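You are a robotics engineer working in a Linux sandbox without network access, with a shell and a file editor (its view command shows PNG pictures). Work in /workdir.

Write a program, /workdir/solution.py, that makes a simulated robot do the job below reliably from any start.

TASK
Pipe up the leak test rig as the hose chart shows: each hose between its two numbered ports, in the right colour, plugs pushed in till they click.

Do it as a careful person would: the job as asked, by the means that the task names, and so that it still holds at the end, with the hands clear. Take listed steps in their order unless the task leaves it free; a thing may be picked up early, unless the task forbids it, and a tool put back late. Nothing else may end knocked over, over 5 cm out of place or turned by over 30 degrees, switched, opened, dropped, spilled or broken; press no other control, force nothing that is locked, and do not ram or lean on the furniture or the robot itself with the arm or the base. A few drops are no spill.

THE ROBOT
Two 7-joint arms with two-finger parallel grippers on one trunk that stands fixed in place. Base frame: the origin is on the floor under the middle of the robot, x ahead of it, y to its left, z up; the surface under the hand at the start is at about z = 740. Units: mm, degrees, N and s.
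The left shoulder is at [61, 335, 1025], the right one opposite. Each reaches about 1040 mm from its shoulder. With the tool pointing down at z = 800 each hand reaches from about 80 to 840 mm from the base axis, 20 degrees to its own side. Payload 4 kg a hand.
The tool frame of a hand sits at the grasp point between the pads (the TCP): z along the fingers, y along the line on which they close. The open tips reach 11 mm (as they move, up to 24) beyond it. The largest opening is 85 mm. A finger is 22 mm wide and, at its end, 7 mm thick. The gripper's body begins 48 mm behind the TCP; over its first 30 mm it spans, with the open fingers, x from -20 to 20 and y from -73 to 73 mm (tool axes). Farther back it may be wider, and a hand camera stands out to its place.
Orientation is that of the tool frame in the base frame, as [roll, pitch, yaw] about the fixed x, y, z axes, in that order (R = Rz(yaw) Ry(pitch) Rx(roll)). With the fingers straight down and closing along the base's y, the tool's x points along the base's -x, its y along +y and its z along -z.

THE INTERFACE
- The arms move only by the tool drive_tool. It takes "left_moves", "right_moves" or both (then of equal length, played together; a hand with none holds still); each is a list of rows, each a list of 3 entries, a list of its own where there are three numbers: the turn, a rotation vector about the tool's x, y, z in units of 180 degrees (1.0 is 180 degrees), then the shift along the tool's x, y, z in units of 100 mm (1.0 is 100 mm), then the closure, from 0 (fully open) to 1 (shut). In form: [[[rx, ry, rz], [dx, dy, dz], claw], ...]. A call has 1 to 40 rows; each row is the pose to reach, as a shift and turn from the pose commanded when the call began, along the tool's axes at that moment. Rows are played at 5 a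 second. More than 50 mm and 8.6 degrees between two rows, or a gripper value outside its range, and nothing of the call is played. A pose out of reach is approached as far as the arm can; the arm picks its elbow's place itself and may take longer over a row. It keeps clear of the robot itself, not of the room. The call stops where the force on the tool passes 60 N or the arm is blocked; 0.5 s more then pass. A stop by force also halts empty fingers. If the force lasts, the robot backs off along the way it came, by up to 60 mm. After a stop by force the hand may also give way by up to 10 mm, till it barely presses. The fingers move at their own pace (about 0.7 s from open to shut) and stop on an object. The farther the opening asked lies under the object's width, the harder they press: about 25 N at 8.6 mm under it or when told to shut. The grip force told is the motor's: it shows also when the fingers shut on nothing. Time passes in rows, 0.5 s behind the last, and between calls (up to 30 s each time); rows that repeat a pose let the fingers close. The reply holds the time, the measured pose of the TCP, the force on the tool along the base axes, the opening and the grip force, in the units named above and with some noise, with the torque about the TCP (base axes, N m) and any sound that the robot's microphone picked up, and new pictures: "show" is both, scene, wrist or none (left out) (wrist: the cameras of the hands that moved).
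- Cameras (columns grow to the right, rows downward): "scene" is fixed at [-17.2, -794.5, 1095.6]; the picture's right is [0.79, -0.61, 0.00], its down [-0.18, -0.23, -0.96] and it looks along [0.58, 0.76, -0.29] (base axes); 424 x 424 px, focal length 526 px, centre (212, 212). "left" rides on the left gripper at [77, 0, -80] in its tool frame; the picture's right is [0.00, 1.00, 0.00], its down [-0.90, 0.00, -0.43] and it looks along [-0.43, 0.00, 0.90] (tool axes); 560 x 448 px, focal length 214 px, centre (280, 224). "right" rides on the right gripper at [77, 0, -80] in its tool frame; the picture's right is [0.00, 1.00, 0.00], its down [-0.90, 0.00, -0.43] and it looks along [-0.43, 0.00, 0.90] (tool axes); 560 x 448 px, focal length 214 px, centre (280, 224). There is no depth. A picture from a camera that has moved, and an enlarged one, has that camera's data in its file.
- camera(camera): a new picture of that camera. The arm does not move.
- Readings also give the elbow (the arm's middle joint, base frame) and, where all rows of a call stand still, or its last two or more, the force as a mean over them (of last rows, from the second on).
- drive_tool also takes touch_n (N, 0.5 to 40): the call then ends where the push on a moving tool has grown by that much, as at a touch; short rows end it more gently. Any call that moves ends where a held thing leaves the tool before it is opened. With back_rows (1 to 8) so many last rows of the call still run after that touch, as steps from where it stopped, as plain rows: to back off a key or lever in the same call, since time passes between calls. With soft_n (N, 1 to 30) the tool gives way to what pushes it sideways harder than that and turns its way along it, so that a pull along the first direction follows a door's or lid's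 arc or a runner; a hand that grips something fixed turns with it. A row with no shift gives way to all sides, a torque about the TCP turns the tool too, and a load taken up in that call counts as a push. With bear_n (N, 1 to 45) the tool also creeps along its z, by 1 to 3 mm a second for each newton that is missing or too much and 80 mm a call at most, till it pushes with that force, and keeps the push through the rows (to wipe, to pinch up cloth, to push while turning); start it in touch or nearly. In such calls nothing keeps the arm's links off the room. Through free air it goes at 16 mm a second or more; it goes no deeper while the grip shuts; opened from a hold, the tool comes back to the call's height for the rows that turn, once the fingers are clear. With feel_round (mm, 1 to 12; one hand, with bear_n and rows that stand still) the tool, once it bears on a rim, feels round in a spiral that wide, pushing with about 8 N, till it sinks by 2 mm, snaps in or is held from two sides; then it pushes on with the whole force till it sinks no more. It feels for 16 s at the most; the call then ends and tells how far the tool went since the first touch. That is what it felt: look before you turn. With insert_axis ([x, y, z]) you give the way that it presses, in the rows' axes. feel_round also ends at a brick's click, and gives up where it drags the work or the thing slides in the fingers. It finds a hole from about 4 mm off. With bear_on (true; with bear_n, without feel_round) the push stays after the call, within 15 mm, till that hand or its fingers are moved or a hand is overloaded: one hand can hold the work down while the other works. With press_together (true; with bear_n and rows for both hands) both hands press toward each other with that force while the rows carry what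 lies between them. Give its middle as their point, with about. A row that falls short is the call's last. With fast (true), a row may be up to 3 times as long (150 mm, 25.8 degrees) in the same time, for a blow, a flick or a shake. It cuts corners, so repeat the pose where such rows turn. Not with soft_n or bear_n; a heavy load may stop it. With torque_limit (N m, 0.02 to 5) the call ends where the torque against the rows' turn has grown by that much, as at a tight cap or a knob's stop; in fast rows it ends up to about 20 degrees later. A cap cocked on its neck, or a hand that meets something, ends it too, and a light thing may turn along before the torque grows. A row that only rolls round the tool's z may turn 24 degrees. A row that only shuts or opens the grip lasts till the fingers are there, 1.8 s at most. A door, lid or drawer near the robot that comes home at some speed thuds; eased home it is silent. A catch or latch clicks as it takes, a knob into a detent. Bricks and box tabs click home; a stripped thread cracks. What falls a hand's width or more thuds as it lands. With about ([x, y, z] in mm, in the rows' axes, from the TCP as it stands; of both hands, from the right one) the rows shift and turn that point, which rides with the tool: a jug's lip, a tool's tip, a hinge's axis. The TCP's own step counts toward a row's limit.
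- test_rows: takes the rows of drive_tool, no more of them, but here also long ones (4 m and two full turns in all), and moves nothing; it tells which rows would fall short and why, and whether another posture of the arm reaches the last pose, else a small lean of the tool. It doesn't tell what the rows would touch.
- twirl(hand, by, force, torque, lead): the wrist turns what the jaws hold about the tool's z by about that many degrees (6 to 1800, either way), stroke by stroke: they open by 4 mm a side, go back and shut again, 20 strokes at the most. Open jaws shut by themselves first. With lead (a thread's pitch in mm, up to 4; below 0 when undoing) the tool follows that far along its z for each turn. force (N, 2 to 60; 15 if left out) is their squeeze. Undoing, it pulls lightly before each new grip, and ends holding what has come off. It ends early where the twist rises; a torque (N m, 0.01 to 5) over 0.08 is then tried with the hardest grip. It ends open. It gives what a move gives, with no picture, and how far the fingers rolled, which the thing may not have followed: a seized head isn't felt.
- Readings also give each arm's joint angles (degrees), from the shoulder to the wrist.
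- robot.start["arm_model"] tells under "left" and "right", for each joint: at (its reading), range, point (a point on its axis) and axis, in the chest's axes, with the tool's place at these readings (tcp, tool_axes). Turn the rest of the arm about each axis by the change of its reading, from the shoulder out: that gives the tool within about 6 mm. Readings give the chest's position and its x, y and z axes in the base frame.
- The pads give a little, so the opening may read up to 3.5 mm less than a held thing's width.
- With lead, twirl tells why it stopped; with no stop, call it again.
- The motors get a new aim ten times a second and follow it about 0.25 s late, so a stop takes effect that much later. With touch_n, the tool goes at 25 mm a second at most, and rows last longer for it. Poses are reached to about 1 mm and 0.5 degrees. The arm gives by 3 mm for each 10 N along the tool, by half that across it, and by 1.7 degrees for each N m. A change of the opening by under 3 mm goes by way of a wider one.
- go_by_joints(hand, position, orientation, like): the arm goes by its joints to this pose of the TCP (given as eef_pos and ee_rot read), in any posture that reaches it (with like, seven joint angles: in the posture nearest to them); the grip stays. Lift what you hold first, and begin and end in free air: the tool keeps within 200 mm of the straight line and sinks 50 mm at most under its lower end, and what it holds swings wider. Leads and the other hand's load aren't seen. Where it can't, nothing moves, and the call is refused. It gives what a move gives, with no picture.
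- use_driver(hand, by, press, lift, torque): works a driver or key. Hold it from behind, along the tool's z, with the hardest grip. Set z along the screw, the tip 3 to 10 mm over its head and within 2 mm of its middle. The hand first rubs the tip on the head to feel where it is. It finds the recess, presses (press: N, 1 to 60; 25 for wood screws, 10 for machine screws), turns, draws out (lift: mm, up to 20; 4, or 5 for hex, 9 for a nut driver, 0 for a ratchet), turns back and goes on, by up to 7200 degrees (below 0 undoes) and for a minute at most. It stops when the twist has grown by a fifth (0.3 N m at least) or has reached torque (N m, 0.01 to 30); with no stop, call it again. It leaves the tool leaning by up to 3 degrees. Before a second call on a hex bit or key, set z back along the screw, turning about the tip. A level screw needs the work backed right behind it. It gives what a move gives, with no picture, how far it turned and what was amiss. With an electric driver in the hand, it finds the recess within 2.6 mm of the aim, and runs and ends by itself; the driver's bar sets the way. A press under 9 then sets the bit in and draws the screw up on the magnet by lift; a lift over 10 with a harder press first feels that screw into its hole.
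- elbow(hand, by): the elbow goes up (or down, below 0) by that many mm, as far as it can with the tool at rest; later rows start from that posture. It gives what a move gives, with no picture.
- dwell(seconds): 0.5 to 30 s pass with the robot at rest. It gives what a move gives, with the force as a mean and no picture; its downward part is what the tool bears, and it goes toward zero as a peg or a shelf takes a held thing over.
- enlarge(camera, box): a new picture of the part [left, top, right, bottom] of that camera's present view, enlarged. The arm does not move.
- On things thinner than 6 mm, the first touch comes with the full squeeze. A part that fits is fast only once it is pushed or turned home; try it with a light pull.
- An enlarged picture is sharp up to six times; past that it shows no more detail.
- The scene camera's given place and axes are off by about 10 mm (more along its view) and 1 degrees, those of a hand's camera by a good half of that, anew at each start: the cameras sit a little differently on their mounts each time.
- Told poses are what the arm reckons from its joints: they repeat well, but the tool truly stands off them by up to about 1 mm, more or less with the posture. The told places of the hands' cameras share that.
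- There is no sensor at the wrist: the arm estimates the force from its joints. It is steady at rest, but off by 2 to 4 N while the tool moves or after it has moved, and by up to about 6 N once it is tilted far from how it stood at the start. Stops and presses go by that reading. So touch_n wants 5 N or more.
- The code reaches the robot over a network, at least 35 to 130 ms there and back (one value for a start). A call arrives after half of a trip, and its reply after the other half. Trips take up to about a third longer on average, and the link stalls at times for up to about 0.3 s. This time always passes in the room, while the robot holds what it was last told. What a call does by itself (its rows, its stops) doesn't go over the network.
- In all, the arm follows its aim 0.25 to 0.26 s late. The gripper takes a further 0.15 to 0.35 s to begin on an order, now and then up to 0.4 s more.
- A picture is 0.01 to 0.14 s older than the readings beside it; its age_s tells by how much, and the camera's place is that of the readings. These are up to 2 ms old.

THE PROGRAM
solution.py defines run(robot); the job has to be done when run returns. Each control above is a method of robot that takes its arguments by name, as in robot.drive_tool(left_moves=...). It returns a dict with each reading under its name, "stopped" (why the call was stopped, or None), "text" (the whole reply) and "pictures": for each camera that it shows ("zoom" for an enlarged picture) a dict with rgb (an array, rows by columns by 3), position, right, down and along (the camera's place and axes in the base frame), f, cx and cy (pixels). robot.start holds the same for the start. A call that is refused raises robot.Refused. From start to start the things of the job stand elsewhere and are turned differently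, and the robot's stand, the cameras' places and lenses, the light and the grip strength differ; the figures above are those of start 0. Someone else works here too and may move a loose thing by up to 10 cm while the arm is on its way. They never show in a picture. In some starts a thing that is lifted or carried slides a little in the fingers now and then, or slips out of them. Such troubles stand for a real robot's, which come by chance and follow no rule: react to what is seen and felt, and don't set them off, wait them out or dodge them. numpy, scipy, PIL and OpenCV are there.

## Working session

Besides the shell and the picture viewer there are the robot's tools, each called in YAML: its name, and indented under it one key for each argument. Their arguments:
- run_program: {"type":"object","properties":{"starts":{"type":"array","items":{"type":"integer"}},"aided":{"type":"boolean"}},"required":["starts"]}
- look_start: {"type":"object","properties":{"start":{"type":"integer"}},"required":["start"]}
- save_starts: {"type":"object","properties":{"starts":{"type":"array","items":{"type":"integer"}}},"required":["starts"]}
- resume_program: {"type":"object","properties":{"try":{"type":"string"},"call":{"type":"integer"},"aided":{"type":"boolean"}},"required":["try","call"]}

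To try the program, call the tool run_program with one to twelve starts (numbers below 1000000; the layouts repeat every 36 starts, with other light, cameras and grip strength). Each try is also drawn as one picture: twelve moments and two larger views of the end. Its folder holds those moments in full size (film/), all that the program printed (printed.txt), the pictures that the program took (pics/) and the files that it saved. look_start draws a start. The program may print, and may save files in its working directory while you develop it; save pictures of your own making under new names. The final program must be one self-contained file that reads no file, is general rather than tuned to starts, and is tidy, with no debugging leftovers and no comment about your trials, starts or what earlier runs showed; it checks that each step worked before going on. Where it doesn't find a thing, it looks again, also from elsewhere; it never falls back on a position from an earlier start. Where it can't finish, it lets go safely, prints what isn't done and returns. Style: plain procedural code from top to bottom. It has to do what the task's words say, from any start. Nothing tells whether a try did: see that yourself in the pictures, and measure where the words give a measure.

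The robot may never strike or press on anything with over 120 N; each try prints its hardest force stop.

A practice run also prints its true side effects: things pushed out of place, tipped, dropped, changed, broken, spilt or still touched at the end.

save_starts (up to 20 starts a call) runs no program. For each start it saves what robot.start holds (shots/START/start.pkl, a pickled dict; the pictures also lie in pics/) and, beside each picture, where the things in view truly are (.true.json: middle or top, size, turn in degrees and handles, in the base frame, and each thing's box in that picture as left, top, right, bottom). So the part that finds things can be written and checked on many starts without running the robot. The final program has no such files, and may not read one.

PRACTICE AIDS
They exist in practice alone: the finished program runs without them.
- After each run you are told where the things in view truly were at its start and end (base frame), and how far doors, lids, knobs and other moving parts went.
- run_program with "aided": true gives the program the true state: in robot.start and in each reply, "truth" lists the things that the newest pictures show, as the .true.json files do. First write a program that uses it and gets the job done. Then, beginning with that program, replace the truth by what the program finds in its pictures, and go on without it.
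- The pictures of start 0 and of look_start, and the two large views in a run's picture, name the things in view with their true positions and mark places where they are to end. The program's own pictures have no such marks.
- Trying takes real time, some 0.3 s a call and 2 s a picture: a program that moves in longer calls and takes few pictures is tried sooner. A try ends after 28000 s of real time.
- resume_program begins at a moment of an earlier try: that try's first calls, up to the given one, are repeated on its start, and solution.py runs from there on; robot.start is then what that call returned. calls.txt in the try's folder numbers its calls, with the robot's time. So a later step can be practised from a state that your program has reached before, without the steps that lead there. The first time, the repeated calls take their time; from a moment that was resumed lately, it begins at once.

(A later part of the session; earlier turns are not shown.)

```bash
cd /workdir; cat src/30_rig.py src/50_survey.py src/52_plugs.py
```

```text
# ---------------------------------------------------------------- the rig

def brass(rgb):
    return (np.minimum(rgb[..., 0], 1.3 * rgb[..., 1]) - rgb[..., 2]) / (rgb.sum(-1) + 0.3) / 0.2


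def ring_likeness(view, middle, left, half_width, half_height, step):
    """How much each point of an upright patch looks like a port; gives the points too."""
    reach = int(11 / step)
    across, high = (np.arange(-int(half / step) - reach, int(half / step) + reach + 1) * step
                    for half in (half_width, half_height))
    points = middle + across[None, :, None] * left + high[:, None, None] * UP
    rgb = sample(view["rgb"], project(view, points))
    radius = np.hypot(*np.mgrid[-reach:reach + 1, -reach:reach + 1]) * step
    ring = cv2.GaussianBlur(((radius > HOLE) & (radius < RING)).astype(np.float32), (0, 0), 1 / step)
    yellow = brass(rgb)
    likeness = cv2.matchTemplate(yellow, ring, cv2.TM_CCOEFF_NORMED)
    contrast = cv2.matchTemplate(yellow, ring, cv2.TM_CCOEFF) / np.sum((ring - ring.mean()) ** 2)
    return likeness * np.clip(contrast / 0.3, 0, 1), points[reach:-reach, reach:-reach]


def spot_rings(view):
    """Rough places of all that looks like a port, taken to be at the ports' height."""
    height = (TABLE + PORT_HEIGHT) * UP
    found = []
    for x in np.arange(400.0, 950.0, 8.0):
        likeness, points = ring_likeness(view, height + [x, 0, 0], level(90), 650, 5, 1.0)
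        peaks = (likeness > 0.6) & (likeness == ndimage.maximum_filter(likeness, 21))
        found += zip(likeness[peaks], meet_plane(view, project(view, points[peaks]), height, UP))
    rings = []
    for _, place in sorted(found, key=lambda ring: -ring[0]):
        if all(np.linalg.norm(place - other) > 25 for other in rings):
            rings.append(place)
    return np.array(rings).reshape(-1, 3)


def row_of_rings(rings):
    """The largest set of rings that lie in one row across the bench, from left to right."""
    best = rings[:0]
    for a, b in itertools.combinations(rings, 2):
        along = unit(a - b)
        row = rings[np.abs((rings - a) @ np.cross(along, UP)) < 7]
        if abs(along[1]) > 0.8 and len(row) > len(best):
            best = row
    return best[np.argsort(-best[:, 1])]


def ring_pixel(view, port, left, search):
    """The pixel of the middle of the ring that is expected near port, or None."""
    likeness, points = ring_likeness(view, port, left, search, search, 0.5)
    if likeness.max() < 0.55:
        return None
    port = points.reshape(-1, 3)[likeness.argmax()]
    angles = np.radians(np.arange(0, 360, 10))[:, None]
    spokes = np.cos(angles) * left + np.sin(angles) * UP
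    rim = project(view, port + RING * spokes)
    along = unit(np.roll(rim, 1, 0) - np.roll(rim, -1, 0))
    normals = along[:, ::-1] * [1, -1]
    normals *= np.sign(np.sum(normals * (rim - rim.mean(0)), axis=1))[:, None]
    offsets, seen = find_edges(view, rim, normals, max(1.5, np.ptp(rim[:, 0]) / 12), brass)
    if seen.sum() < 24:
        return None
    design = np.c_[normals, np.ones(len(rim))][seen]
    fit = least_squares(lambda x: design @ x - offsets[seen], np.zeros(3), loss="cauchy", f_scale=0.3)
    return project(view, port) + fit.x[:2] if np.median(np.abs(fit.fun)) < 0.5 else None


def adjust(views, sightings, ports):
    """Fit the row of ports and the cameras' mounts to sightings (view, port, column, row)."""
    count = len(ports)

    def row_at(x):
        return np.c_[x[12] + x[13] / 100 * x[15:15 + count], x[15:15 + count], np.full(count, x[14])]

    def misfit(x):
        row, sway = row_at(x), x[15 + count:].reshape(-1, 3)
        parts = [x[:12] / np.tile([5, 5, 9, 0.7, 0.7, 0.7], 2), sway.ravel() / 0.4,
                 (row - ports).ravel() / 30]
        for index, view in enumerate(views):
            own = sightings[sightings[:, 0] == index]
            mount = x[6 * HANDS.index(view["hand"]):][:6]
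            parts.append((project(view, row[own[:, 1].astype(int)] + sway[index], mount)
                          - own[:, 2:]).ravel() / 0.2)
        return np.concatenate(parts)

    slope, x0 = np.polyfit(ports[:, 1], ports[:, 0], 1)
    start = np.r_[MOUNT["left"], MOUNT["right"], x0, 100 * slope, ports[:, 2].mean(), ports[:, 1],
                  np.zeros(3 * len(views))]
    x = least_squares(misfit, start, loss="soft_l1", f_scale=1.5, max_nfev=25).x
    MOUNT.update(left=x[:6], right=x[6:12])
    return row_at(x)


def sight_ports(views, ports, search):
    left = unit(ports[0] - ports[-1])
    sightings = []
    for (index, view), (number, port) in itertools.product(enumerate(views), enumerate(ports)):
        pixel = ring_pixel(view, port, left, search)
        if pixel is not None:
            sightings.append([index, number, *pixel])
    return np.array(sightings).reshape(-1, 4)


def look_with_both(robot, places, axes):
    move_hands(robot, {hand: [(place, axes)] for hand, place in zip(HANDS, places)}, rest=1)
    return [look(robot, hand) for hand in HANDS]


def find_row(robot):
    """Look for the whole row of ports, from one place after another."""
    for x, y, z, lean in ((470, 0, 940, 38), (500, 70, 970, 32), (440, -70, 960, 38), (420, 30, 1000, 25)):
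        views = look_with_both(robot, [np.array([x, y + SIDE[hand] * 160.0, z]) for hand in HANDS],
                               attitude(0, lean))
        rows = [row_of_rings(spot_rings(view)) for view in views]
        if min(len(row) for row in rows) < 5:
            continue
        common = [b - a for a in rows[0] for b in rows[1] if abs(b[1] - a[1]) < 21]
        if len(common) < 3:
            continue
        shift = np.median(common, axis=0)
        first, second = rows[0] + shift / 2, rows[1] - shift / 2
        extra = [ring for ring in second if np.abs(first[:, 1] - ring[1]).min() > 22]
        row = np.array(sorted([*first, *extra], key=lambda ring: -ring[1]))
        if len(row) == PORTS and np.ptp(np.diff(row[:, 1])) < 25:
            return row, views
    raise Unfinished("the rig's %d ports were not found" % PORTS)


def measure_rig(robot):
    """Find the ports, and learn how the hands' cameras sit by seeing them from many sides."""
    ports, views = find_row(robot)
    middle = ports.mean(0)
    for dx, dy, dz, yaw, lean, roll in ((-90, 0, 100, 0, 40, 0), (-90, -55, 95, 26, 34, 0),
                                        (-85, -45, 95, 0, 32, 18), (-60, 0, 115, 0, 12, 0),
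                                        (-85, 45, 95, 0, 32, -18), (-90, 55, 95, -26, 34, 0),
                                        (-55, 0, 70, 0, 30, 0)):
        places = [middle + [dx, dy + SIDE[hand] * 200, dz] for hand in HANDS]
        views += look_with_both(robot, places, attitude(yaw, lean, roll))
    for search in (15, 6, 3):
        sightings = sight_ports(views, ports, search)
        ports = adjust(views, sightings, ports)
    if np.bincount(sightings[:, 1].astype(int), minlength=PORTS).min() < 2:
        raise Unfinished("not every port of the rig was seen well")
    left = unit(ports[0] - ports[-1])
    RIG.update(ports=ports, left=left, ahead=np.cross(left, UP), middle=ports.mean(0) * [1, 1, 0])


def on_bench(back, left, height):
    """The point so far back from the rig's face, left of its middle and over the bench."""
    return RIG["middle"] - back * RIG["ahead"] + left * RIG["left"] + (TABLE + height) * UP


def bench_place(points):
    """How far points are back from the rig's face, left of its middle and over the bench."""
    offsets = points - on_bench(0, 0, 0)
    return -offsets @ RIG["ahead"], offsets @ RIG["left"], offsets @ UP


# ---------------------------------------------------------------- the space over the bench

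CELL = np.array([2.0, 2.0, 3.0])     # size of a voxel
GRID = (220, 520, 42)                # voxels ahead, to the left and up


def grid_corner():
    return on_bench(436, -500, -21)


def voxel_of(points):
    """Index of each point's voxel in a flattened volume; points outside go to the empty rim."""
    cells = np.rint((points - grid_corner()) / CELL).astype(int)
    return np.ravel_multi_index(np.moveaxis(cells, -1, 0), GRID, mode="clip")


def place_of(voxels):
    return np.stack(np.unravel_index(voxels, GRID), -1) * CELL + grid_corner()


def votes(view):
    """Each pixel's vote for red, blue, yellow and black along its ray, and the votes' weights."""
    rgb = view["rgb"]
    tints = np.stack([tint(rgb, colour) for colour in COLOURS], -1)
    strongest = np.clip(cv2.dilate(tints, np.ones((5, 5))), 0.4, 0.7)
    shown = np.clip((tints / strongest - 0.2) / 0.75, 0, 1)
    black = np.clip((0.9 - rgb.max(-1, keepdims=True)) / 0.4, 0, 1) * (1 - shown.max(-1, keepdims=True))
    shown = np.concatenate([shown, black], -1)
    weights = 1 - 0.8 * (shown.max(-1, keepdims=True) - shown)
    fingers = cv2.morphologyEx(black, cv2.MORPH_OPEN, np.ones((13, 13)))
    fingers[:250] = 0
    weights[cv2.dilate(fingers, np.ones((17, 17))) > 0.5] = 0
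    return np.log(0.1 + 0.9 * shown) * weights, weights


def carve(views):
    """For red, blue, yellow and black: how well all views agree that it fills each voxel."""
    total, weight = np.zeros((2, GRID[2], GRID[0], GRID[1], 4), np.float32)
    for view in views:
        place, axes = camera_pose(view)
        lens = np.array([[view["f"], 0, view["centre"][0]], [0, view["f"], view["centre"][1]], [0, 0, 1]])
        images = votes(view)
        for layer in range(1, GRID[2] - 1):
            plane = np.c_[[0, CELL[1], 0], [CELL[0], 0, 0], grid_corner() + layer * CELL[2] * UP - place]
            for volume, image in zip((total, weight), images):
                volume[layer] += cv2.warpPerspective(image, lens @ axes.T @ plane, (GRID[1], GRID[0]),
                                                     flags=cv2.INTER_LINEAR | cv2.WARP_INVERSE_MAP)
    agreed = np.exp(total / (weight + 1e-3)) * np.clip(weight - 0.8, 0, 1)
    agreed[:, [0, -1]] = agreed[:, :, [0, -1]] = 0
    return dict(zip(COLOURS + ("black",), np.ascontiguousarray(agreed.transpose(3, 1, 2, 0))))


# ---------------------------------------------------------------- plugs

def plug_axes(nose, up=UP):
    """Columns: along the nose, to the side, and up."""
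    side = unit(np.cross(up, nose))
    return np.array([nose, side, np.cross(nose, side)]).T


def plug_points(plug, along):
    """Points of a plug's axis, so far ahead of its middle."""
    return plug["middle"] + np.multiply.outer(along, plug["nose"])


def outline_of(view, plug, axes):
    """Points on the edge of a plug's coloured body as the view has it, in the plug's own axes,
    and the outward normals there in the picture."""
    middle, angles = plug["middle"], np.radians(np.arange(0, 360, 60) + plug.get("roll", 0))
    corners = np.array([[end, 8.1 * np.sin(a), 8.1 * np.cos(a)] for end in (-BODY, BODY) for a in angles])
    pixels = project(view, middle + corners @ axes.T)
    hull = cv2.convexHull(pixels.astype(np.float32), returnPoints=False).ravel()
    points, normals = [], []
    for a, b in zip(hull, np.roll(hull, -1)):
        if "roll" in plug:
            parts = np.array([0.9, 0.93, 0.96]) if a // 6 != b // 6 else np.linspace(0.15, 0.85, 7)
            parts = 1 - parts if a // 6 > b // 6 else parts
        else:
            parts = np.linspace(0.1, 0.9, 9) if a // 6 != b // 6 else np.array([0.3, 0.7])
        points += [corners[a] + part * (corners[b] - corners[a]) for part in parts]
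        normals += [unit(pixels[b] - pixels[a] + 1e-6)[::-1] * [1, -1]] * len(parts)
    points, normals = np.array(points), np.array(normals)
    eye = (camera_pose(view)[0] - middle) @ axes
    across = unit(np.cross([1, 0, 0], eye))
    clear = (points[:, 0] > -BODY + 0.1) | (np.abs(points @ across) > 5.5) | (eye[0] > -BODY)
    points, normals = points[clear], normals[clear]
    if eye[0] < -BODY - 10:
        arc = np.radians([-50, -25, 0, 25, 50])[:, None]
        spokes = np.cos(arc) * np.cross(across, [1, 0, 0]) + np.sin(arc) * across
        base, inner = ([-BODY, 0, 0] + radius * spokes for radius in (4.9, 3.9))
        ends = project(view, middle + np.array([base, inner - [0.5, 0, 0]]) @ axes.T)
        points, normals = np.r_[points, base], np.r_[normals, unit(ends[1] - ends[0])]
    return points, normals


def edge_sightings(view, plug, axes, reach):
    """Where the view shows the edges of a plug, within reach (mm) of where they are expected."""
    points, normals = outline_of(view, plug, axes)
    pixels = project(view, plug["middle"] + points @ axes.T)
    place, camera = camera_pose(view)
    scale = view["f"] / max((plug["middle"] - place) @ camera[:, 2], 1)
    core = sample(view["rgb"], project(view, plug_points(plug, np.arange(-12, 13, 3.0))))
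    full = max(np.percentile(purity(core, plug["colour"]), 70), 0.22)
    offsets, seen = find_edges(view, pixels, normals, max(1.5, reach * scale),
                               lambda rgb: purity(rgb, plug["colour"]) / full * 1.2)
    return view, points[seen], normals[seen], (pixels + offsets[:, None] * normals)[seen], len(points)


def fit_plug(views, plug, reaches=(3.0, 1.5), up=UP, doubt=(4, 4, 4, 1, 12, 12)):
    """Fit a plug's body to its edges in the views. The doubt about the first guess is given along,
    across and up in mm, and for roll, pitch and yaw in degrees. 'support' is the share of edges that fit."""
    first, frame = plug["middle"], plug_axes(plug["nose"], up)

    def pose(x):
        return first + frame @ x[:3], frame @ turn(x[3:])

    def misfit(x):
        middle, axes = pose(x)
        gaps = [np.sum((project(view, middle + points @ axes.T) - pixels) * normals, axis=1)
                / (0.25 + view["f"] / 4000) for view, points, normals, pixels, _ in sightings]
        return np.concatenate(gaps + [x / doubt])

    x = np.zeros(6)
    for reach in reaches:
        sightings = [edge_sightings(view, plug, pose(x)[1], reach) for view in views]
        fit = least_squares(misfit, x, loss="cauchy", f_scale=2.0, max_nfev=12)
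        x = fit.x
        plug = dict(plug, middle=pose(x)[0], nose=pose(x)[1][:, 0])
    expected = sum(sighting[4] for sighting in sightings)
    return dict(plug, support=np.sum(np.abs(fit.fun[:-6]) < 2.5) / max(expected, 1))


def views_of(views, point):
    """The views that show a point clear of the picture's edge and of the fingers."""
    return [view for view in views if np.all(np.abs(project(view, point) - [280, 132]) < [265, 120])]


def plug_likeness(volumes, colour, voxels, nose):
    """How much the voxels look like the middle of a plug with its cone and the start of its hose."""
    own, black = volumes[colour], volumes["black"]
    marks = [(own, 1 / 15, along, side) for along in (-13, -7, 0, 7, 13) for side in (-5, 0, 5)]
    marks += [(own, -0.4, -20, 0), (black, 0.2, -19, 0), (black, 0.2, -21, 0), (own, 0.15, -28, 0),
              (own, 0.15, -34, 0), (own, -0.15, 21, -3), (own, -0.15, 21, 3), (own, -0.1, -27, -8),
              (own, -0.1, -27, 8), (own, -0.1, 0, -11), (own, -0.1, 0, 11)]
    offsets = np.rint([[*mark[2:], 0] for mark in marks] @ plug_axes(nose).T / CELL) @ [GRID[1] * GRID[2], GRID[2], 1]
    return sum(weight * volume.take(voxels + int(offset), mode="clip")
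               for (volume, weight, _, _), offset in zip(marks, offsets))


def plug_guesses(volumes, colour):
    """Poses at which the voxels look like a plug; the likeliest first."""
    voxels = np.flatnonzero(ndimage.uniform_filter(volumes[colour], (4, 4, 1)) > 0.72)
    back, _, height = bench_place(place_of(voxels))
    possible = (back > 10) & (height > 5) & (height < 62)
    voxels, height = voxels[possible], height[possible]
    best, noses = np.zeros(len(voxels)), np.zeros((len(voxels), 3))
    for yaw, pitch in itertools.product(range(0, 360, 10), (0, -14, 14, -28, 28, -42, -56)):
        nose = level(yaw) * np.cos(np.radians(pitch)) + UP * np.sin(np.radians(pitch))
        score = plug_likeness(volumes, colour, voxels, nose) - abs(pitch) / 400 - height / 300
        noses[score > best] = nose
        best = np.maximum(best, score)
    order = np.argsort(-best)[:np.sum(best > 0.8)]
    return [{"colour": colour, "middle": middle, "nose": nose, "score": score}
            for middle, nose, score in zip(place_of(voxels[order]), noses[order], best[order])]


def overlap(plug, other):
    """Whether two plugs would take up the same room."""
    along = np.array([-20.0, -12, -4, 4, 12])
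    gaps = plug_points(plug, along)[:, None] - plug_points(other, along)
    return np.sum(np.linalg.norm(gaps * [1, 1, 0.6], axis=-1).min(1) < 9) >= 2


def loose_plugs(views, volumes, colour, seated, count):
    """Up to count plugs of a colour that lie about."""
    found, guesses = [], plug_guesses(volumes, colour)
    for other in seated:
        guesses = [guess for guess in guesses if not overlap(guess, other)]
    for _ in range(count + 3):
        if guesses:
            found.append(fit_plug(views_of(views, guesses[0]["middle"]), guesses[0]))
            guesses = [guess for guess in guesses[1:] if not overlap(guess, guesses[0])]
    plugs = []
    for plug in sorted(found, key=lambda plug: -plug["score"] - plug["support"]):
        if plug["score"] + plug["support"] > 1.55 and not any(overlap(plug, other) for other in plugs + seated):
            plugs.append(plug)
    return plugs[:count]


def plug_in_port(views, volumes, port):
    """The plug that sticks in a port, with how far it stands 'out' of its seat; or None."""
    middles = RIG["ports"][port] - np.multiply.outer(BODY + np.arange(0, NOSE, 2), RIG["ahead"])
    scores = np.array([plug_likeness(volumes, colour, voxel_of(middles), RIG["ahead"]) for colour in COLOURS])
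    colour, place = np.unravel_index(scores.argmax(), scores.shape)
    if scores.max() < 0.8:
        return None
    plug = {"colour": COLOURS[colour], "middle": middles[place], "nose": RIG["ahead"], "score": scores.max()}
    plug = fit_plug(views_of(views, plug["middle"]), plug, doubt=(4, 0.2, 0.15, 5, 1, 1))
    out = bench_place(plug["middle"])[0] - BODY
    return dict(plug, port=port, out=out) if plug["score"] + plug["support"] > 1.3 else None
```

```bash
cd /workdir; cat src/54_hoses.py src/56_scene.py src/60_grasps.py src/70_handling.py
```

```text
# ---------------------------------------------------------------- hoses

STRIDE = 5.0    # between the points of a traced hose


def half_traces(own, plug):
    """Likely courses of the first half of a plug's hose: their points, last directions and costs."""
    bends = np.array([(a, b) for a in range(-24, 25, 8) for b in range(-24, 25, 8) if np.hypot(a, b) < 25
                      and (a == 0 or b == 0 or np.hypot(a, b) < 12 or abs(a) == abs(b))], float)
    stiffness = 0.12 * np.sum(bends ** 2, axis=1) / 100
    paths = plug_points(plug, np.array([[-BODY - CONE]]))
    ways, costs = -plug["nose"][None], np.zeros(1)
    for _ in range(round(HOSE_LENGTH / 2 / STRIDE)):
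        side = unit(np.cross(ways, UP) + 1e-6)
        turned = unit(ways[:, None] + np.radians(bends) @ np.stack([side, np.cross(side, ways)], 1))
        ends = paths[:, -1:] + STRIDE * turned
        height = ends[..., 2] - TABLE - HOSE_RADIUS
        totals = (costs[:, None] + stiffness + 2 * (1 - own.take(voxel_of(ends)))
                  + np.abs(height) / 300 + (height < -2) * 0.3).ravel()
        turned, ends = turned.reshape(-1, 3), ends.reshape(-1, 3)
        order = np.argsort(totals)[:4000]
        states = np.rint(np.c_[ends[order] / [3, 3, 5], turned[order] * 3]) @ 509.0 ** np.arange(6)[::-1]
        kept = order[np.sort(np.unique(states, return_index=True)[1])[:700]]
        paths = np.concatenate([paths[kept // len(bends)], ends[kept, None]], 1)
        ways, costs = turned[kept], totals[kept]
    return paths, ways, costs


def join(first, second):
    """The best whole hose that two plugs' half traces make: its cost and its points."""
    gaps = second[0][None, :, -1] - first[0][:, None, -1]
    along = np.einsum("ijk,ik->ij", gaps, first[1])
    across = np.sum(gaps ** 2, axis=-1) - along ** 2
    misfit = across / 12 + along ** 2 / 50 + 12 * (1 + first[1] @ second[1].T)
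    costs = first[2][:, None] + second[2] + np.minimum(misfit, 30)
    a, b = np.unravel_index(costs.argmin(), costs.shape)
    points = ndimage.gaussian_filter1d(np.r_[first[0][a], second[0][b, -2::-1]], 0.8, 0, mode="nearest")
    run = np.r_[0, np.cumsum(np.linalg.norm(np.diff(points, axis=0), axis=1))]
    even = np.linspace(0, run[-1], len(points))
    return costs[a, b], np.array([np.interp(even, run, values) for values in points.T]).T


def pairings(items):
    """All ways to take the items in pairs; of an odd number, one is left over."""
    if len(items) < 2:
        yield []
        return
    if len(items) % 2:
        yield from pairings(items[1:])
    for other in items[1:]:
        for rest in pairings([item for item in items[1:] if item != other]):
            yield [(items[0], other)] + rest


def trace_hoses(own, plugs, surcharge):
    """Pair the plugs of one colour by following their hoses; surcharge(a, b) adds what else is known.

    Each hose has its plugs, its points, its cost, and the margin by which it beats other pairings."""
    own = own.copy()
    body = np.mgrid[-BODY:BODY:1.5, -6:6.1:1.5, -6:6.1:1.5].reshape(3, -1).T
    for plug in plugs:
        own.put(voxel_of(plug["middle"] + body @ plug_axes(plug["nose"]).T), 0.3)
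    halves = [half_traces(own, plug) for plug in plugs]
    joined = {pair: join(halves[pair[0]], halves[pair[1]])
              for pair in itertools.combinations(range(len(plugs)), 2)}

    def cost_of(pairing):
        shared = sum(np.sum(cKDTree(joined[a][1]).query(joined[b][1])[0] < 3.5)
                     for a, b in itertools.combinations(pairing, 2))
        return 0.5 * shared + sum(joined[a, b][0] + surcharge(plugs[a], plugs[b]) for a, b in pairing)

    ranked = sorted((cost_of(pairing), pairing) for pairing in pairings(list(range(len(plugs)))))
    return [{"colour": plugs[0]["colour"], "plugs": [plugs[k] for k in pair],
             "cost": joined[pair][0], "points": joined[pair][1],
             "margin": min([cost - ranked[0][0] for cost, pairing in ranked if pair not in pairing] + [99])}
            for pair in ranked[0][1]]


# ---------------------------------------------------------------- the whole scene

def obstacles(volumes, plugs, hoses):
    """Balls that fill all that lies on the bench: rows of x, y, z, radius."""
    box = np.r_[np.mgrid[-BODY:BODY + 1:4, -6.5:7:6.5, 0:8:7].reshape(3, -1).T,
                [[along, 0, 2] for along in (-23, -20, 19, 22, 25, 28)]]
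    parts = [np.c_[plug["middle"] + box @ plug_axes(plug["nose"]).T, np.where(np.abs(box[:, 0]) > BODY, 2, 1)]
             for plug in plugs]
    for hose in hoses:
        points = np.r_[hose["points"], (hose["points"][1:] + hose["points"][:-1]) / 2]
        parts.append(np.c_[points, np.full(len(points), HOSE_RADIUS)])
    known = np.concatenate(parts + [np.zeros((1, 4))])
    filled = np.max([ndimage.uniform_filter(volumes[colour], (2, 2, 1)) for colour in COLOURS], axis=0)
    rest = place_of(np.flatnonzero(filled > 0.9))
    back, _, height = bench_place(rest)
    rest = rest[(back > 30) & (height > 2) & (height < 16)]
    rest = rest[cKDTree(known[:, :3] * [1, 1, 0.4]).query(rest * [1, 1, 0.4])[0] > 7]
    return np.r_[known, np.c_[rest, np.ones(len(rest))]]


def understand(views, links, before=None):
    """Plugs and hoses as the views show them. A loose plug that has lain still since the scene before
    is unlikely to belong to one that has been seated since."""
    volumes = carve(views)
    seated = {port: plug for port in range(PORTS) for plug in [plug_in_port(views, volumes, port)] if plug}
    finished = [{a, b} for _, a, b in links if a in seated and b in seated]
    earlier = before["plugs"] if before else []

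    def surcharge(first, second):
        ports = {plug["port"] for plug in (first, second) if "port" in plug}
        if any(ports & link for link in finished):
            return 0 if ports in finished else 10
        return 12 * (bool(ports) and first["still"] != second["still"])

    plugs, hoses = [], []
    for colour in COLOURS:
        own = [plug for plug in seated.values() if plug["colour"] == colour]
        count = 2 * sum(link[0] == colour for link in links) - len(own)
        own += loose_plugs(views, volumes, colour, own, max(count, 0))
        for plug in own:
            plug["still"] = any(np.linalg.norm(plug["middle"] - old["middle"]) < 4 for old in earlier)
        plugs += own
        hoses += trace_hoses(volumes[colour], own, surcharge)
    return {"views": views, "seated": seated, "plugs": plugs, "hoses": hoses,
            "balls": obstacles(volumes, plugs, hoses)}


def survey(robot, links, before=None, shift=0.0):
    """Look over the whole bench with both hands; shift moves the viewpoints sideways."""
    stops = [(195, 235, 0, (330, -110)), (75, 185, 10, (380, -130)),
             (75, 185, 10, (130, -380)), (195, 235, 0, (110, -330))]
    if sum(tool_pose(hand)[0] @ RIG["left"] - RIG["middle"] @ RIG["left"] for hand in HANDS) < 0:
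        stops.reverse()
    views = []
    for back, height, lean, lefts in stops:
        views += look_with_both(robot, [on_bench(back, left + shift, height) for left in lefts], attitude(0, lean))
    return understand(views, links, before)


# ---------------------------------------------------------------- grasps

SHOULDER = {hand: np.array([61.0, 335.0 * SIDE[hand], 1025.0]) for hand in HANDS}


def spare_reach(hand, place, axes):
    """How much farther the arm could stretch with the tool at this pose."""
    return 730 - np.linalg.norm(place - 310 * axes[:, 2] - SHOULDER[hand])


def half_sizes(rise, opening):
    """Half the width and half the span of the hand, so far up from its finger tips."""
    return (np.interp(rise, [36, 38, 98, 102], [11, 20, 20, 45]),
            opening / 2 + np.interp(rise, [6, 9, 50], [8, 12, 31]))


def room_for(grasp, balls):
    """The least gap between the hand, with what is between its fingers, and the balls."""
    local = (balls[:, :3] - grasp["place"]) @ grasp["axes"]
    rise = TIPS - local[:, 2]
    width, span = half_sizes(rise + balls[:, 3], grasp["opening"])
    gaps = np.c_[np.abs(local[:, 0]) - width, np.abs(local[:, 1]) - span, -rise]
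    gaps = np.linalg.norm(np.maximum(gaps, 0), axis=1) + np.minimum(gaps.max(1), 0)
    return np.min(gaps - balls[:, 3], initial=20)


def clear_of_fixtures(grasp):
    """Whether the hand keeps off the bench and the rig."""
    rise = np.array([0.0, 9, 25, 38, 50, 75, 102])
    width, span = half_sizes(rise, grasp["opening"])
    corners = np.concatenate([np.c_[a * width, b * span, TIPS - rise] for a in (1, -1) for b in (1, -1)])
    back, left, height = bench_place(grasp["place"] + corners @ grasp["axes"].T)
    at_rig = (back < np.where(height < 10, 9, 3)) & (height < 85)
    return height.min() > 0.5 and not np.any(at_rig & (np.abs(left) < bench_place(RIG["ports"][0])[1] + 60))


def plug_grasps(scene, plug):
    """Ways to grip a plug, the best first. 'room' is the gap to other things."""
    frame = plug_axes(plug["nose"])
    local = (scene["balls"][:, :3] - plug["middle"]) @ frame
    own = (np.abs(local[:, 0] - 3) < 27.5) & (np.abs(local[:, 1:]).max(1) < 7.1) & (scene["balls"][:, 3] < 3)
    own |= np.linalg.norm(local - [-BODY - CONE - 5, 0, 0], axis=1) < 7
    balls = scene["balls"][~own & (np.linalg.norm(local, axis=1) < 130)]
    pitch = np.degrees(np.arcsin(plug["nose"][2]))
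    grasps = []
    for along, depth, opening, lean, roll in itertools.product(
            (-3, 1, -7, -11), (4, 1.5, -1), (26, 20), (LEAN, 25, 35), (0, -12, 12)):
        axes = frame @ attitude(0, lean, roll)
        grasp = {"axes": axes, "opening": opening,
                 "place": plug_points(plug, along) - (TIPS - depth) * axes[:, 2]}
        if -30 < lean + pitch < 40 and clear_of_fixtures(grasp):
            room = room_for(grasp, balls)
            price = (abs(along + 3) / 6 + (4 - depth) / 3 + (26 - opening) / 5 + (lean - LEAN) / 10
                     + abs(roll) / 8 + 1.5 * max(3.5 - room, 0))
            grasps.append(dict(grasp, room=room, price=price))
    return sorted(grasps, key=lambda grasp: grasp["price"])


def hose_grasps(scene, hose, wanted):
    """Ways to grip a hose, the best first; the points near number wanted are preferred."""
    points = hose["points"]
    grasps = []
    for index in range(3, len(points) - 3):
        tangent = unit(points[index + 2] - points[index - 2])
        if abs(tangent[2]) > 0.7:
            continue
        near = scene["balls"][np.linalg.norm(scene["balls"][:, :3] - points[index], axis=1) < 110]
        piece = points[max(index - 4, 0):index + 5]
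        balls = near[cKDTree(piece).query(near[:, :3])[0] > 2.9]
        point = np.maximum(points[index], (TABLE + HOSE_RADIUS) * UP - 1e4 * (1 - UP))
        for opening, flip in itertools.product((19, 14), (0, 180)):
            axes = attitude(heading(tangent) + flip)
            depth = min(5.0, point[2] - TABLE - 0.8)
            grasp = {"axes": axes, "opening": opening, "place": point + (TIPS - depth) * UP}
            if clear_of_fixtures(grasp):
                room = room_for(grasp, balls)
                price = abs(index - wanted) / 4 + (19 - opening) / 4 + 1.5 * max(3.5 - room, 0)
                grasps.append(dict(grasp, room=room, price=price, index=index, tangent=tangent))
    return sorted(grasps, key=lambda grasp: grasp["price"])


def in_reach(robot, hand, poses):
    """Whether the arm can go from where it is through these poses."""
    if min(spare_reach(hand, *pose) for pose in poses) < 0:
        return False
    counts = [int(angle_between(a[1], b[1]) / 25) + 2 for a, b in zip([tool_pose(hand)] + poses, poses)]
    try:
        return "short" not in robot.test_rows(**{hand + "_moves": rows_through(hand, poses, counts)})["text"]
    except robot.Refused:
        return False


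# ---------------------------------------------------------------- handling

def over(grasp, gap):
    """The pose from which the hand goes straight down its fingers to a grasp."""
    return grasp["place"] - gap * grasp["axes"][:, 2], grasp["axes"]


def at_height(place, height):
    return np.array([place[0], place[1], TABLE + height])


def approach(robot, hand, grasp):
    """Bring the hand over a grasp, above all hoses, while the other hand makes room."""
    other = HANDS[1 - HANDS.index(hand)]
    left = SIDE[other] * max(330, SIDE[other] * bench_place(grasp["place"])[1] + 380)
    high = over(grasp, 135)
    return move_hands(robot, {hand: [high], other: [(on_bench(195, left, 260), attitude())]})


def grip(robot, hand, grasp):
    """Go down to a grasp and shut the fingers; gives the width of what they hold."""
    OPENING[hand] = grasp["opening"]
    if not move(robot, hand, over(grasp, 24), step=30, rest=1):
        return 0
    move(robot, hand, over(grasp, 0), step=5, touch_n=9)
    short = (grasp["place"] - tool_pose(hand)[0]) @ grasp["axes"][:, 2]
    if short > 5:
        return 0
    if READINGS["stopped"]:
        move(robot, hand, over(grasp, max(short, 0) + 1.5))
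    return set_opening(robot, hand, 0)


def let_go(robot, hand, opening=24):
    """Open the fingers and lift the hand clear."""
    if OPENING[hand] < opening:
        set_opening(robot, hand, opening)
    place, axes = tool_pose(hand)
    move(robot, hand, (place - 15 * axes[:, 2], axes), (place - 40 * axes[:, 2], axes),
         (at_height(place - 110 * axes[:, 2], max(165, place[2] - TABLE + 45)), axes))
    OPENING[hand] = 85


def held_plug(hand, plug):
    """A plug as the hand's axes have it."""
    place, axes = tool_pose(hand)
    return dict(plug, middle=(plug["middle"] - place) @ axes, nose=plug["nose"] @ axes)


def placed_plug(hand, held):
    place, axes = tool_pose(hand)
    return dict(held, middle=place + axes @ held["middle"], nose=axes @ held["nose"])


def tool_for(held, middle):
    """The tool's pose that has the held plug at middle, level and pointing at the rig."""
    axes = plug_axes(RIG["ahead"]) @ plug_axes(held["nose"], np.cross(held["nose"], [0, 1, 0])).T
    return middle - axes @ held["middle"], axes


def before_port(port, gap):
    """Where a plug's middle is when its nose is gap short of the port."""
    return port - (BODY + NOSE + gap) * RIG["ahead"]


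def inspect_held(robot, hand, held, grey):
    """Measure how a plug sits in the fingers; gives it and the picture."""
    plug = placed_plug(hand, dict(held, middle=held["middle"] * [1, 0, 1], nose=unit(held["nose"] * [1, 0, 1])))
    plug["roll"] = 30 * (READINGS[hand + "_grip_width"] > 15.3)
    view = look_closely(robot, hand, np.array([280, 280]), 3.5, grey)
    up = np.cross(plug["nose"], tool_pose(hand)[1][:, 1])
    plug = fit_plug([view], plug, (6, 3, 1.5, 0.8), up, (3, 1, 3, 10, 8, 0.2))
    return held_plug(hand, plug), view


def insert(robot, hand, held, number, grey):
    """Push the held plug into a port till it clicks."""
    port = RIG["ports"][number]
    for lift in (0, 0, 3, -3, 6, -6):
        held, view = inspect_held(robot, hand, held, grey)
        pixel = ring_pixel(view, port, RIG["left"], 4)
        if pixel is not None:
            port = meet_plane(view, pixel, port, RIG["ahead"])
        aim = port + lift * UP
        move(robot, hand, tool_for(held, before_port(aim, 5)), step=6, rest=1)
        move(robot, hand, tool_for(held, before_port(aim, -NOSE - 5)), step=4, touch_n=20)
        if "snap" in READINGS["text"]:
            return True
        move(robot, hand, tool_for(held, before_port(port, 12)), step=8, rest=1)
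    return False
```

```bash
cd /workdir; cat dev.py e7.py offl.py tr.py last.sh mont.py
```

```text
# ---- development hooks
import os as _os, pickle as _pickle, time as _time
np.set_printoptions(precision=1, suppress=True, linewidth=200)
_T0 = _time.time()
def say(*a):
    with open('say.txt', 'a') as f: print(f"[{READINGS.get('time', 0):.0f}]", *a, file=f)
def pack(v):
    w = {k: v[k] for k in ('hand', 'grey', 'tool', 'told', 'f', 'centre')}
    w['png'] = cv2.imencode('.png', np.clip(v['rgb'] * v['grey'] + .5, 0, 255).astype(np.uint8))[1]
    return w
_N = [0]
def keep(name, views=(), **more):
    _N[0] += 1
    name = '%03d_%s' % (_N[0], name)
    _pickle.dump(dict(views=[pack(v) for v in views], MOUNT=MOUNT, RIG=RIG, time=READINGS.get('time'), **more), open(name + '.pkl', 'wb'))
    return name
def _extra():
    return [l[:150] for l in READINGS['text'].split('\n') if not l.startswith(('left_', 'right_', 'chest', 'time')) and 'joints allow' not in l and l.strip()]
_move_hands = move_hands
def move_hands(robot, goals, *a, **k):
    ok = _move_hands(robot, goals, *a, **k)
    if not ok:
        say('  short', {h: (np.round(bench_place(g[0]) if RIG else g[0]).tolist(), (tool_pose(h)[0] - g[0]).round(1).tolist(), round(float(angle_between(tool_pose(h)[1], g[1])), 1), READINGS[h + '_ft_force']) for h, g in ((h, p[-1]) for h, p in goals.items())}, _extra())
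    elif 'heard' in READINGS['text']: say('  heard', _extra())
    return ok
def pl(p):
    b = bench_place(p['middle'])
    return f"{p['colour'][0]}({b[0]:.0f},{b[1]:.0f},{b[2]:.0f} y{heading(p['nose']):.0f} p{np.degrees(np.arcsin(p['nose'][2])):.0f} {p['score']:.2f}/{p['support']:.2f})" if 'port' not in p else f"{p['colour'][0]}#{p['port'] + 1}(out{p['out']:.1f} {p['score']:.2f}/{p['support']:.2f})"
_understand = understand
def understand(views, links, before=None):
    sc = _understand(views, links, before)
    name = keep('scene', views, scene={k: v for k, v in sc.items() if k != 'views'}, links=links)
    say(name, 'plugs', len(sc['plugs']), 'seated', [p + 1 for p in sc['seated']], f'real {_time.time() - _T0:.0f} cpu {_time.process_time():.0f}')
    for h in sc['hoses']:
        if not all(p['still'] for p in h['plugs']): say('     ', pl(h['plugs'][0]), pl(h['plugs'][1]), f"c{h['cost']:.0f} m{h['margin']:.0f}")
    return sc
_inspect_held = inspect_held
def inspect_held(robot, hand, held, grey):
    new, view = _inspect_held(robot, hand, held, grey)
    name = keep('held', [view], before=held, after=new)
    fr = plug_axes(held['nose'], np.cross(held['nose'], [0, 1, 0]))
    say(' ', name, 'shift', (new['middle'] - held['middle']) @ fr, 'turn', np.degrees(new['nose'] @ fr)[1:], f"sup {new['support']:.2f} w {READINGS[hand + '_grip_width']}")
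    return new, view
_grip = grip
def grip(robot, hand, grasp):
    w = _grip(robot, hand, grasp)
    say('  grip', hand, np.round(bench_place(grasp['place'])), f"open {grasp['opening']} room {grasp['room']:.1f} price {grasp['price']:.1f} -> {w}")
    return w
def snap(robot, name, box=None):
    r = robot.enlarge(camera='scene', box=box)['pictures']['zoom'] if box else robot.camera(camera='scene')['pictures']['scene']
    _N[0] += 1
    cv2.imwrite('%03d_%s.png' % (_N[0], name), np.asarray(r['rgb'])[..., ::-1])

LINKS=[('yellow', 0, 2), ('yellow', 1, 3), ('blue', 4, 8), ('blue', 5, 7), ('blue', 6, 9), ('red', 10, 13), ('red', 11, 14), ('red', 12, 15)]
def run(robot):
    READINGS.update(robot.start)
    measure_rig(robot)
    links = LINKS
    scene = survey(robot, links)
    order = sorted(scene['hoses'], key=lambda h: -bench_place(h['points'])[1].mean())
    for k in (1, 3, 5):
        hose = order[k]
        lane = bench_place(hose['points'])[1].mean()
        hand = 'left' if lane > 0 else 'right'
        g = [g for g in hose_grasps(scene, hose, 34) if -180 < heading(-g['axes'][:, 0]) < 0][0]
        yaw = heading(-g['axes'][:, 0]); pt = g['place'] + (TIPS - 2.2) * g['axes'][:, 2]
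        lean = 0
        if k == 3:
            lean = 30 * SIDE[hand]
            g['axes'] = attitude(yaw, lean); corner = g['axes'] @ [11 * np.sign(g['axes'][2, 0]) * -1, 0, TIPS]
            g['place'] = pt - 2.3 * UP - corner
        approach(robot, hand, g); w = grip(robot, hand, g)
        local = (pt - tool_pose(hand)[0]) @ tool_pose(hand)[1]
        def at(back, h, tilt):
            axes = turn(RIG['left'] * tilt) @ attitude(-90, lean)
            return on_bench(back, lane, h) - axes @ local, axes
        b0 = bench_place(pt)[0]
        if k == 5:
            set_opening(robot, hand, 12)
            move(robot, hand, at(385, 3.2, 0), step=25)
        else:
            move(robot, hand, at(b0 + 5, 15, 0), at(385, 10, 18), step=25)
        say('pulled', k, 'from', b0)
        let_go(robot, hand)
    scene = survey(robot, links, scene)
    order = sorted(scene['hoses'], key=lambda h: -bench_place(h['points'])[1].mean())
    for hand, hose, number in (('left', order[0], 0), ('right', order[-1], 15)):
        plug = min(hose['plugs'], key=lambda p: plug_grasps(scene, p)[0]['price'])
        g = plug_grasps(scene, plug)[0]
        approach(robot, hand, g); grip(robot, hand, g)
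        held = held_plug(hand, plug); P = RIG['ports'][number]; L = bench_place(P)[1]
        b0, l0, _ = bench_place(plug['middle'])
        move(robot, hand, tool_for(held, on_bench(max(b0, 60), l0, 70)), tool_for(held, on_bench(50, L, 70)), tool_for(held, before_port(P, 12)), step=30, rest=1)
        grey = scene['views'][HANDS.index(hand)]['grey']
        held, view = inspect_held(robot, hand, held, grey)
        px = ring_pixel(view, P, RIG['left'], 4)
        if px is not None:
            Q = meet_plane(view, px, P, RIG['ahead']); say('ring', Q - P); P = Q
        def probe(dy, dz):
            aim = P + dy * RIG['left'] + dz * UP
            move(robot, hand, tool_for(held, before_port(P, 4)), tool_for(held, before_port(aim, 3)), step=8, rest=1)
            _move_hands(robot, {hand: [tool_for(held, before_port(aim, -6))]}, step=1.5, touch_n=6)
            tip = plug_points(placed_plug(hand, held), 30) - P
            say('   probe', dy, dz, 'tip', tip, READINGS[hand + '_ft_force'], bool(READINGS['stopped']))
            return tip[0] > 3.5
        mid = [0, 0]
        for ax in (1, 0):
            edges = []
            for sign in (1, -1):
                lo, hi = -0.5, 4.5
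                for _ in range(3):
                    t = (lo + hi) / 2; o = list(mid); o[ax] = sign * t
                    if probe(*o): lo = t
                    else: hi = t
                edges.append(sign * (lo + hi) / 2)
            mid[ax] = sum(edges) / 2; say('EDGES', 'yz'[ax], edges, 'mid', mid[ax])
        move(robot, hand, tool_for(held, before_port(P, 12)), step=8, rest=1)
        inspect_held(robot, hand, held, grey)
        say('inserted', insert(robot, hand, held, number, grey))
        let_go(robot, hand)
    say('real', _time.time() - _T0)
import pickle,glob,time,json,sys,numpy as np
np.set_printoptions(linewidth=200,suppress=True,precision=2)
from mont import mont
for _f in sorted(glob.glob('/workdir/src/*.py')): exec(compile(open(_f).read(),_f,'exec'))
def load(path):
    d=pickle.load(open(path,'rb'))
    MOUNT.update(d['MOUNT']); RIG.update(d['RIG'])
    for v in d['views']:
        v['u8']=cv2.imdecode(v['png'],1); v['rgb']=v['u8'].astype('f4')
        if v['f']<300: v['grey']=bench_grey(v)
        v['rgb']=(v['rgb']/v['grey']).astype('f4')
    return d
def bgr(v): return v['u8'][...,::-1].copy()
def rot(im): return cv2.rotate(im,cv2.ROTATE_180)
S8=(2,4,8,14,19,21,24,26,29,32)
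def crop_fit(v,p,half=30,size=200,up=UP,reach=1.5):
    c=project(v,p['middle']); place,cam=camera_pose(v); sc=v['f']/((p['middle']-place)@cam[:,2]); k=size/(2*half*sc)
    M=np.array([[-k,0,size/2+k*c[0]],[0,-k,size/2+k*c[1]]])
    im=cv2.warpAffine(bgr(v),M,(size,size),flags=cv2.INTER_CUBIC)
    ax=plug_axes(p['nose'],up); pts,_=outline_of(v,p,ax)
    for q in project(v,p['middle']+pts@ax.T): cv2.circle(im,tuple(((M@[*q,1])*16).astype(int)),16,(255,255,255),-1,cv2.LINE_AA,4)
    for q in edge_sightings(v,p,ax,reach)[3]: cv2.circle(im,tuple(((M@[*q,1])*16).astype(int)),16,(0,255,0),-1,cv2.LINE_AA,4)
    return im
def draw_scene(plugs,hoses,V=None,k=1.6):
    W,H=int(1040*k),int(440*k)
    if V is None: im=np.zeros((H,W,3),'u1')
    else: im=cv2.resize(rot((np.stack([V[c][...,:8].max(2) for c in ('blue','yellow','red')],-1)*130).astype('u1')),(W,H))
    c0=grid_corner()
    def px(p): return (int(16*k*(1039-(p[1]-c0[1]))),int(16*k*(439-(p[0]-c0[0]))))
    for h in hoses:
        for a,b in zip(h['points'],h['points'][1:]):
            col=cv2.applyColorMap(np.uint8([[np.clip((a[2]-740)*4+70,0,255)]]),cv2.COLORMAP_JET)[0,0].tolist()
            cv2.line(im,px(a),px(b),col,1,cv2.LINE_AA,4)
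        q=px(h['points'][len(h['points'])//2]); cv2.putText(im,f"{h['cost']:.0f}/{h['margin']:.0f}",(q[0]//16-20,q[1]//16+18),0,0.5,(255,255,255),1)
    for p in plugs:
        ax=plug_axes(p['nose']); pts=p['middle']+np.array([[-16,-7,0],[16,-7,0],[30,0,0],[16,7,0],[-16,7,0]])@ax.T
        cv2.polylines(im,[np.array([px(q) for q in pts])],True,(255,255,255),1,cv2.LINE_AA,4)
    return im
def held_view(f,size=420):
    d=load(f); v=d['views'][0]; place,axes=v['tool']
    out=[]
    p=dict(d['after'],middle=place+axes@d['after']['middle'],nose=axes@d['after']['nose'])
    return d,v,p,crop_fit(v,p,32,size,np.cross(p['nose'],axes[:,1]),0.8)
from offl import *
def truth(s):
    out=[]
    for cam in ('left','right','scene'):
      for t in json.load(open(f'shots/{s%36}/pics/000_{cam}.true.json'))['things']:
        if t['name'].endswith('plug'):
            n=level(t['yaw']+90); c=np.array(t['centre'])
            if not any(np.linalg.norm(c-o[1])<1 for o in out): out.append((t['name'].split()[0],c,n,t['tilt']))
    return out
def compare(p,T):
    c=p['middle']+3*p['nose']
    T=[t for t in T if t[0]==p['colour']]
    if not T: return None
    t=min(T,key=lambda t:np.linalg.norm(t[1]-c)); e=(c-t[1])@plug_axes(p['nose'])
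    return e,(heading(p['nose'])-heading(t[2])+45)%90-45,t[3]
#!/bin/bash
n=$(ls runs | tail -1 | cut -d_ -f1); echo runs/${n}_start$1
import sys, cv2, numpy as np
def mont(files, out, cols=2, scale=1.0):
    ims=[cv2.imread(f) if isinstance(f,str) else f for f in files]
    ims=[cv2.resize(i,None,fx=scale,fy=scale,interpolation=cv2.INTER_CUBIC if scale>1 else cv2.INTER_AREA) for i in ims]
    h=max(i.shape[0] for i in ims); w=max(i.shape[1] for i in ims)
    rows=(len(ims)+cols-1)//cols
    M=np.zeros((rows*h,cols*w,3),np.uint8)
    for k,i in enumerate(ims):
        M[k//cols*h:k//cols*h+i.shape[0],k%cols*w:k%cols*w+i.shape[1]]=i
    cv2.imwrite(out,M)
if __name__=='__main__':
    mont(sys.argv[4:],sys.argv[1],int(sys.argv[2]),float(sys.argv[3]))
```

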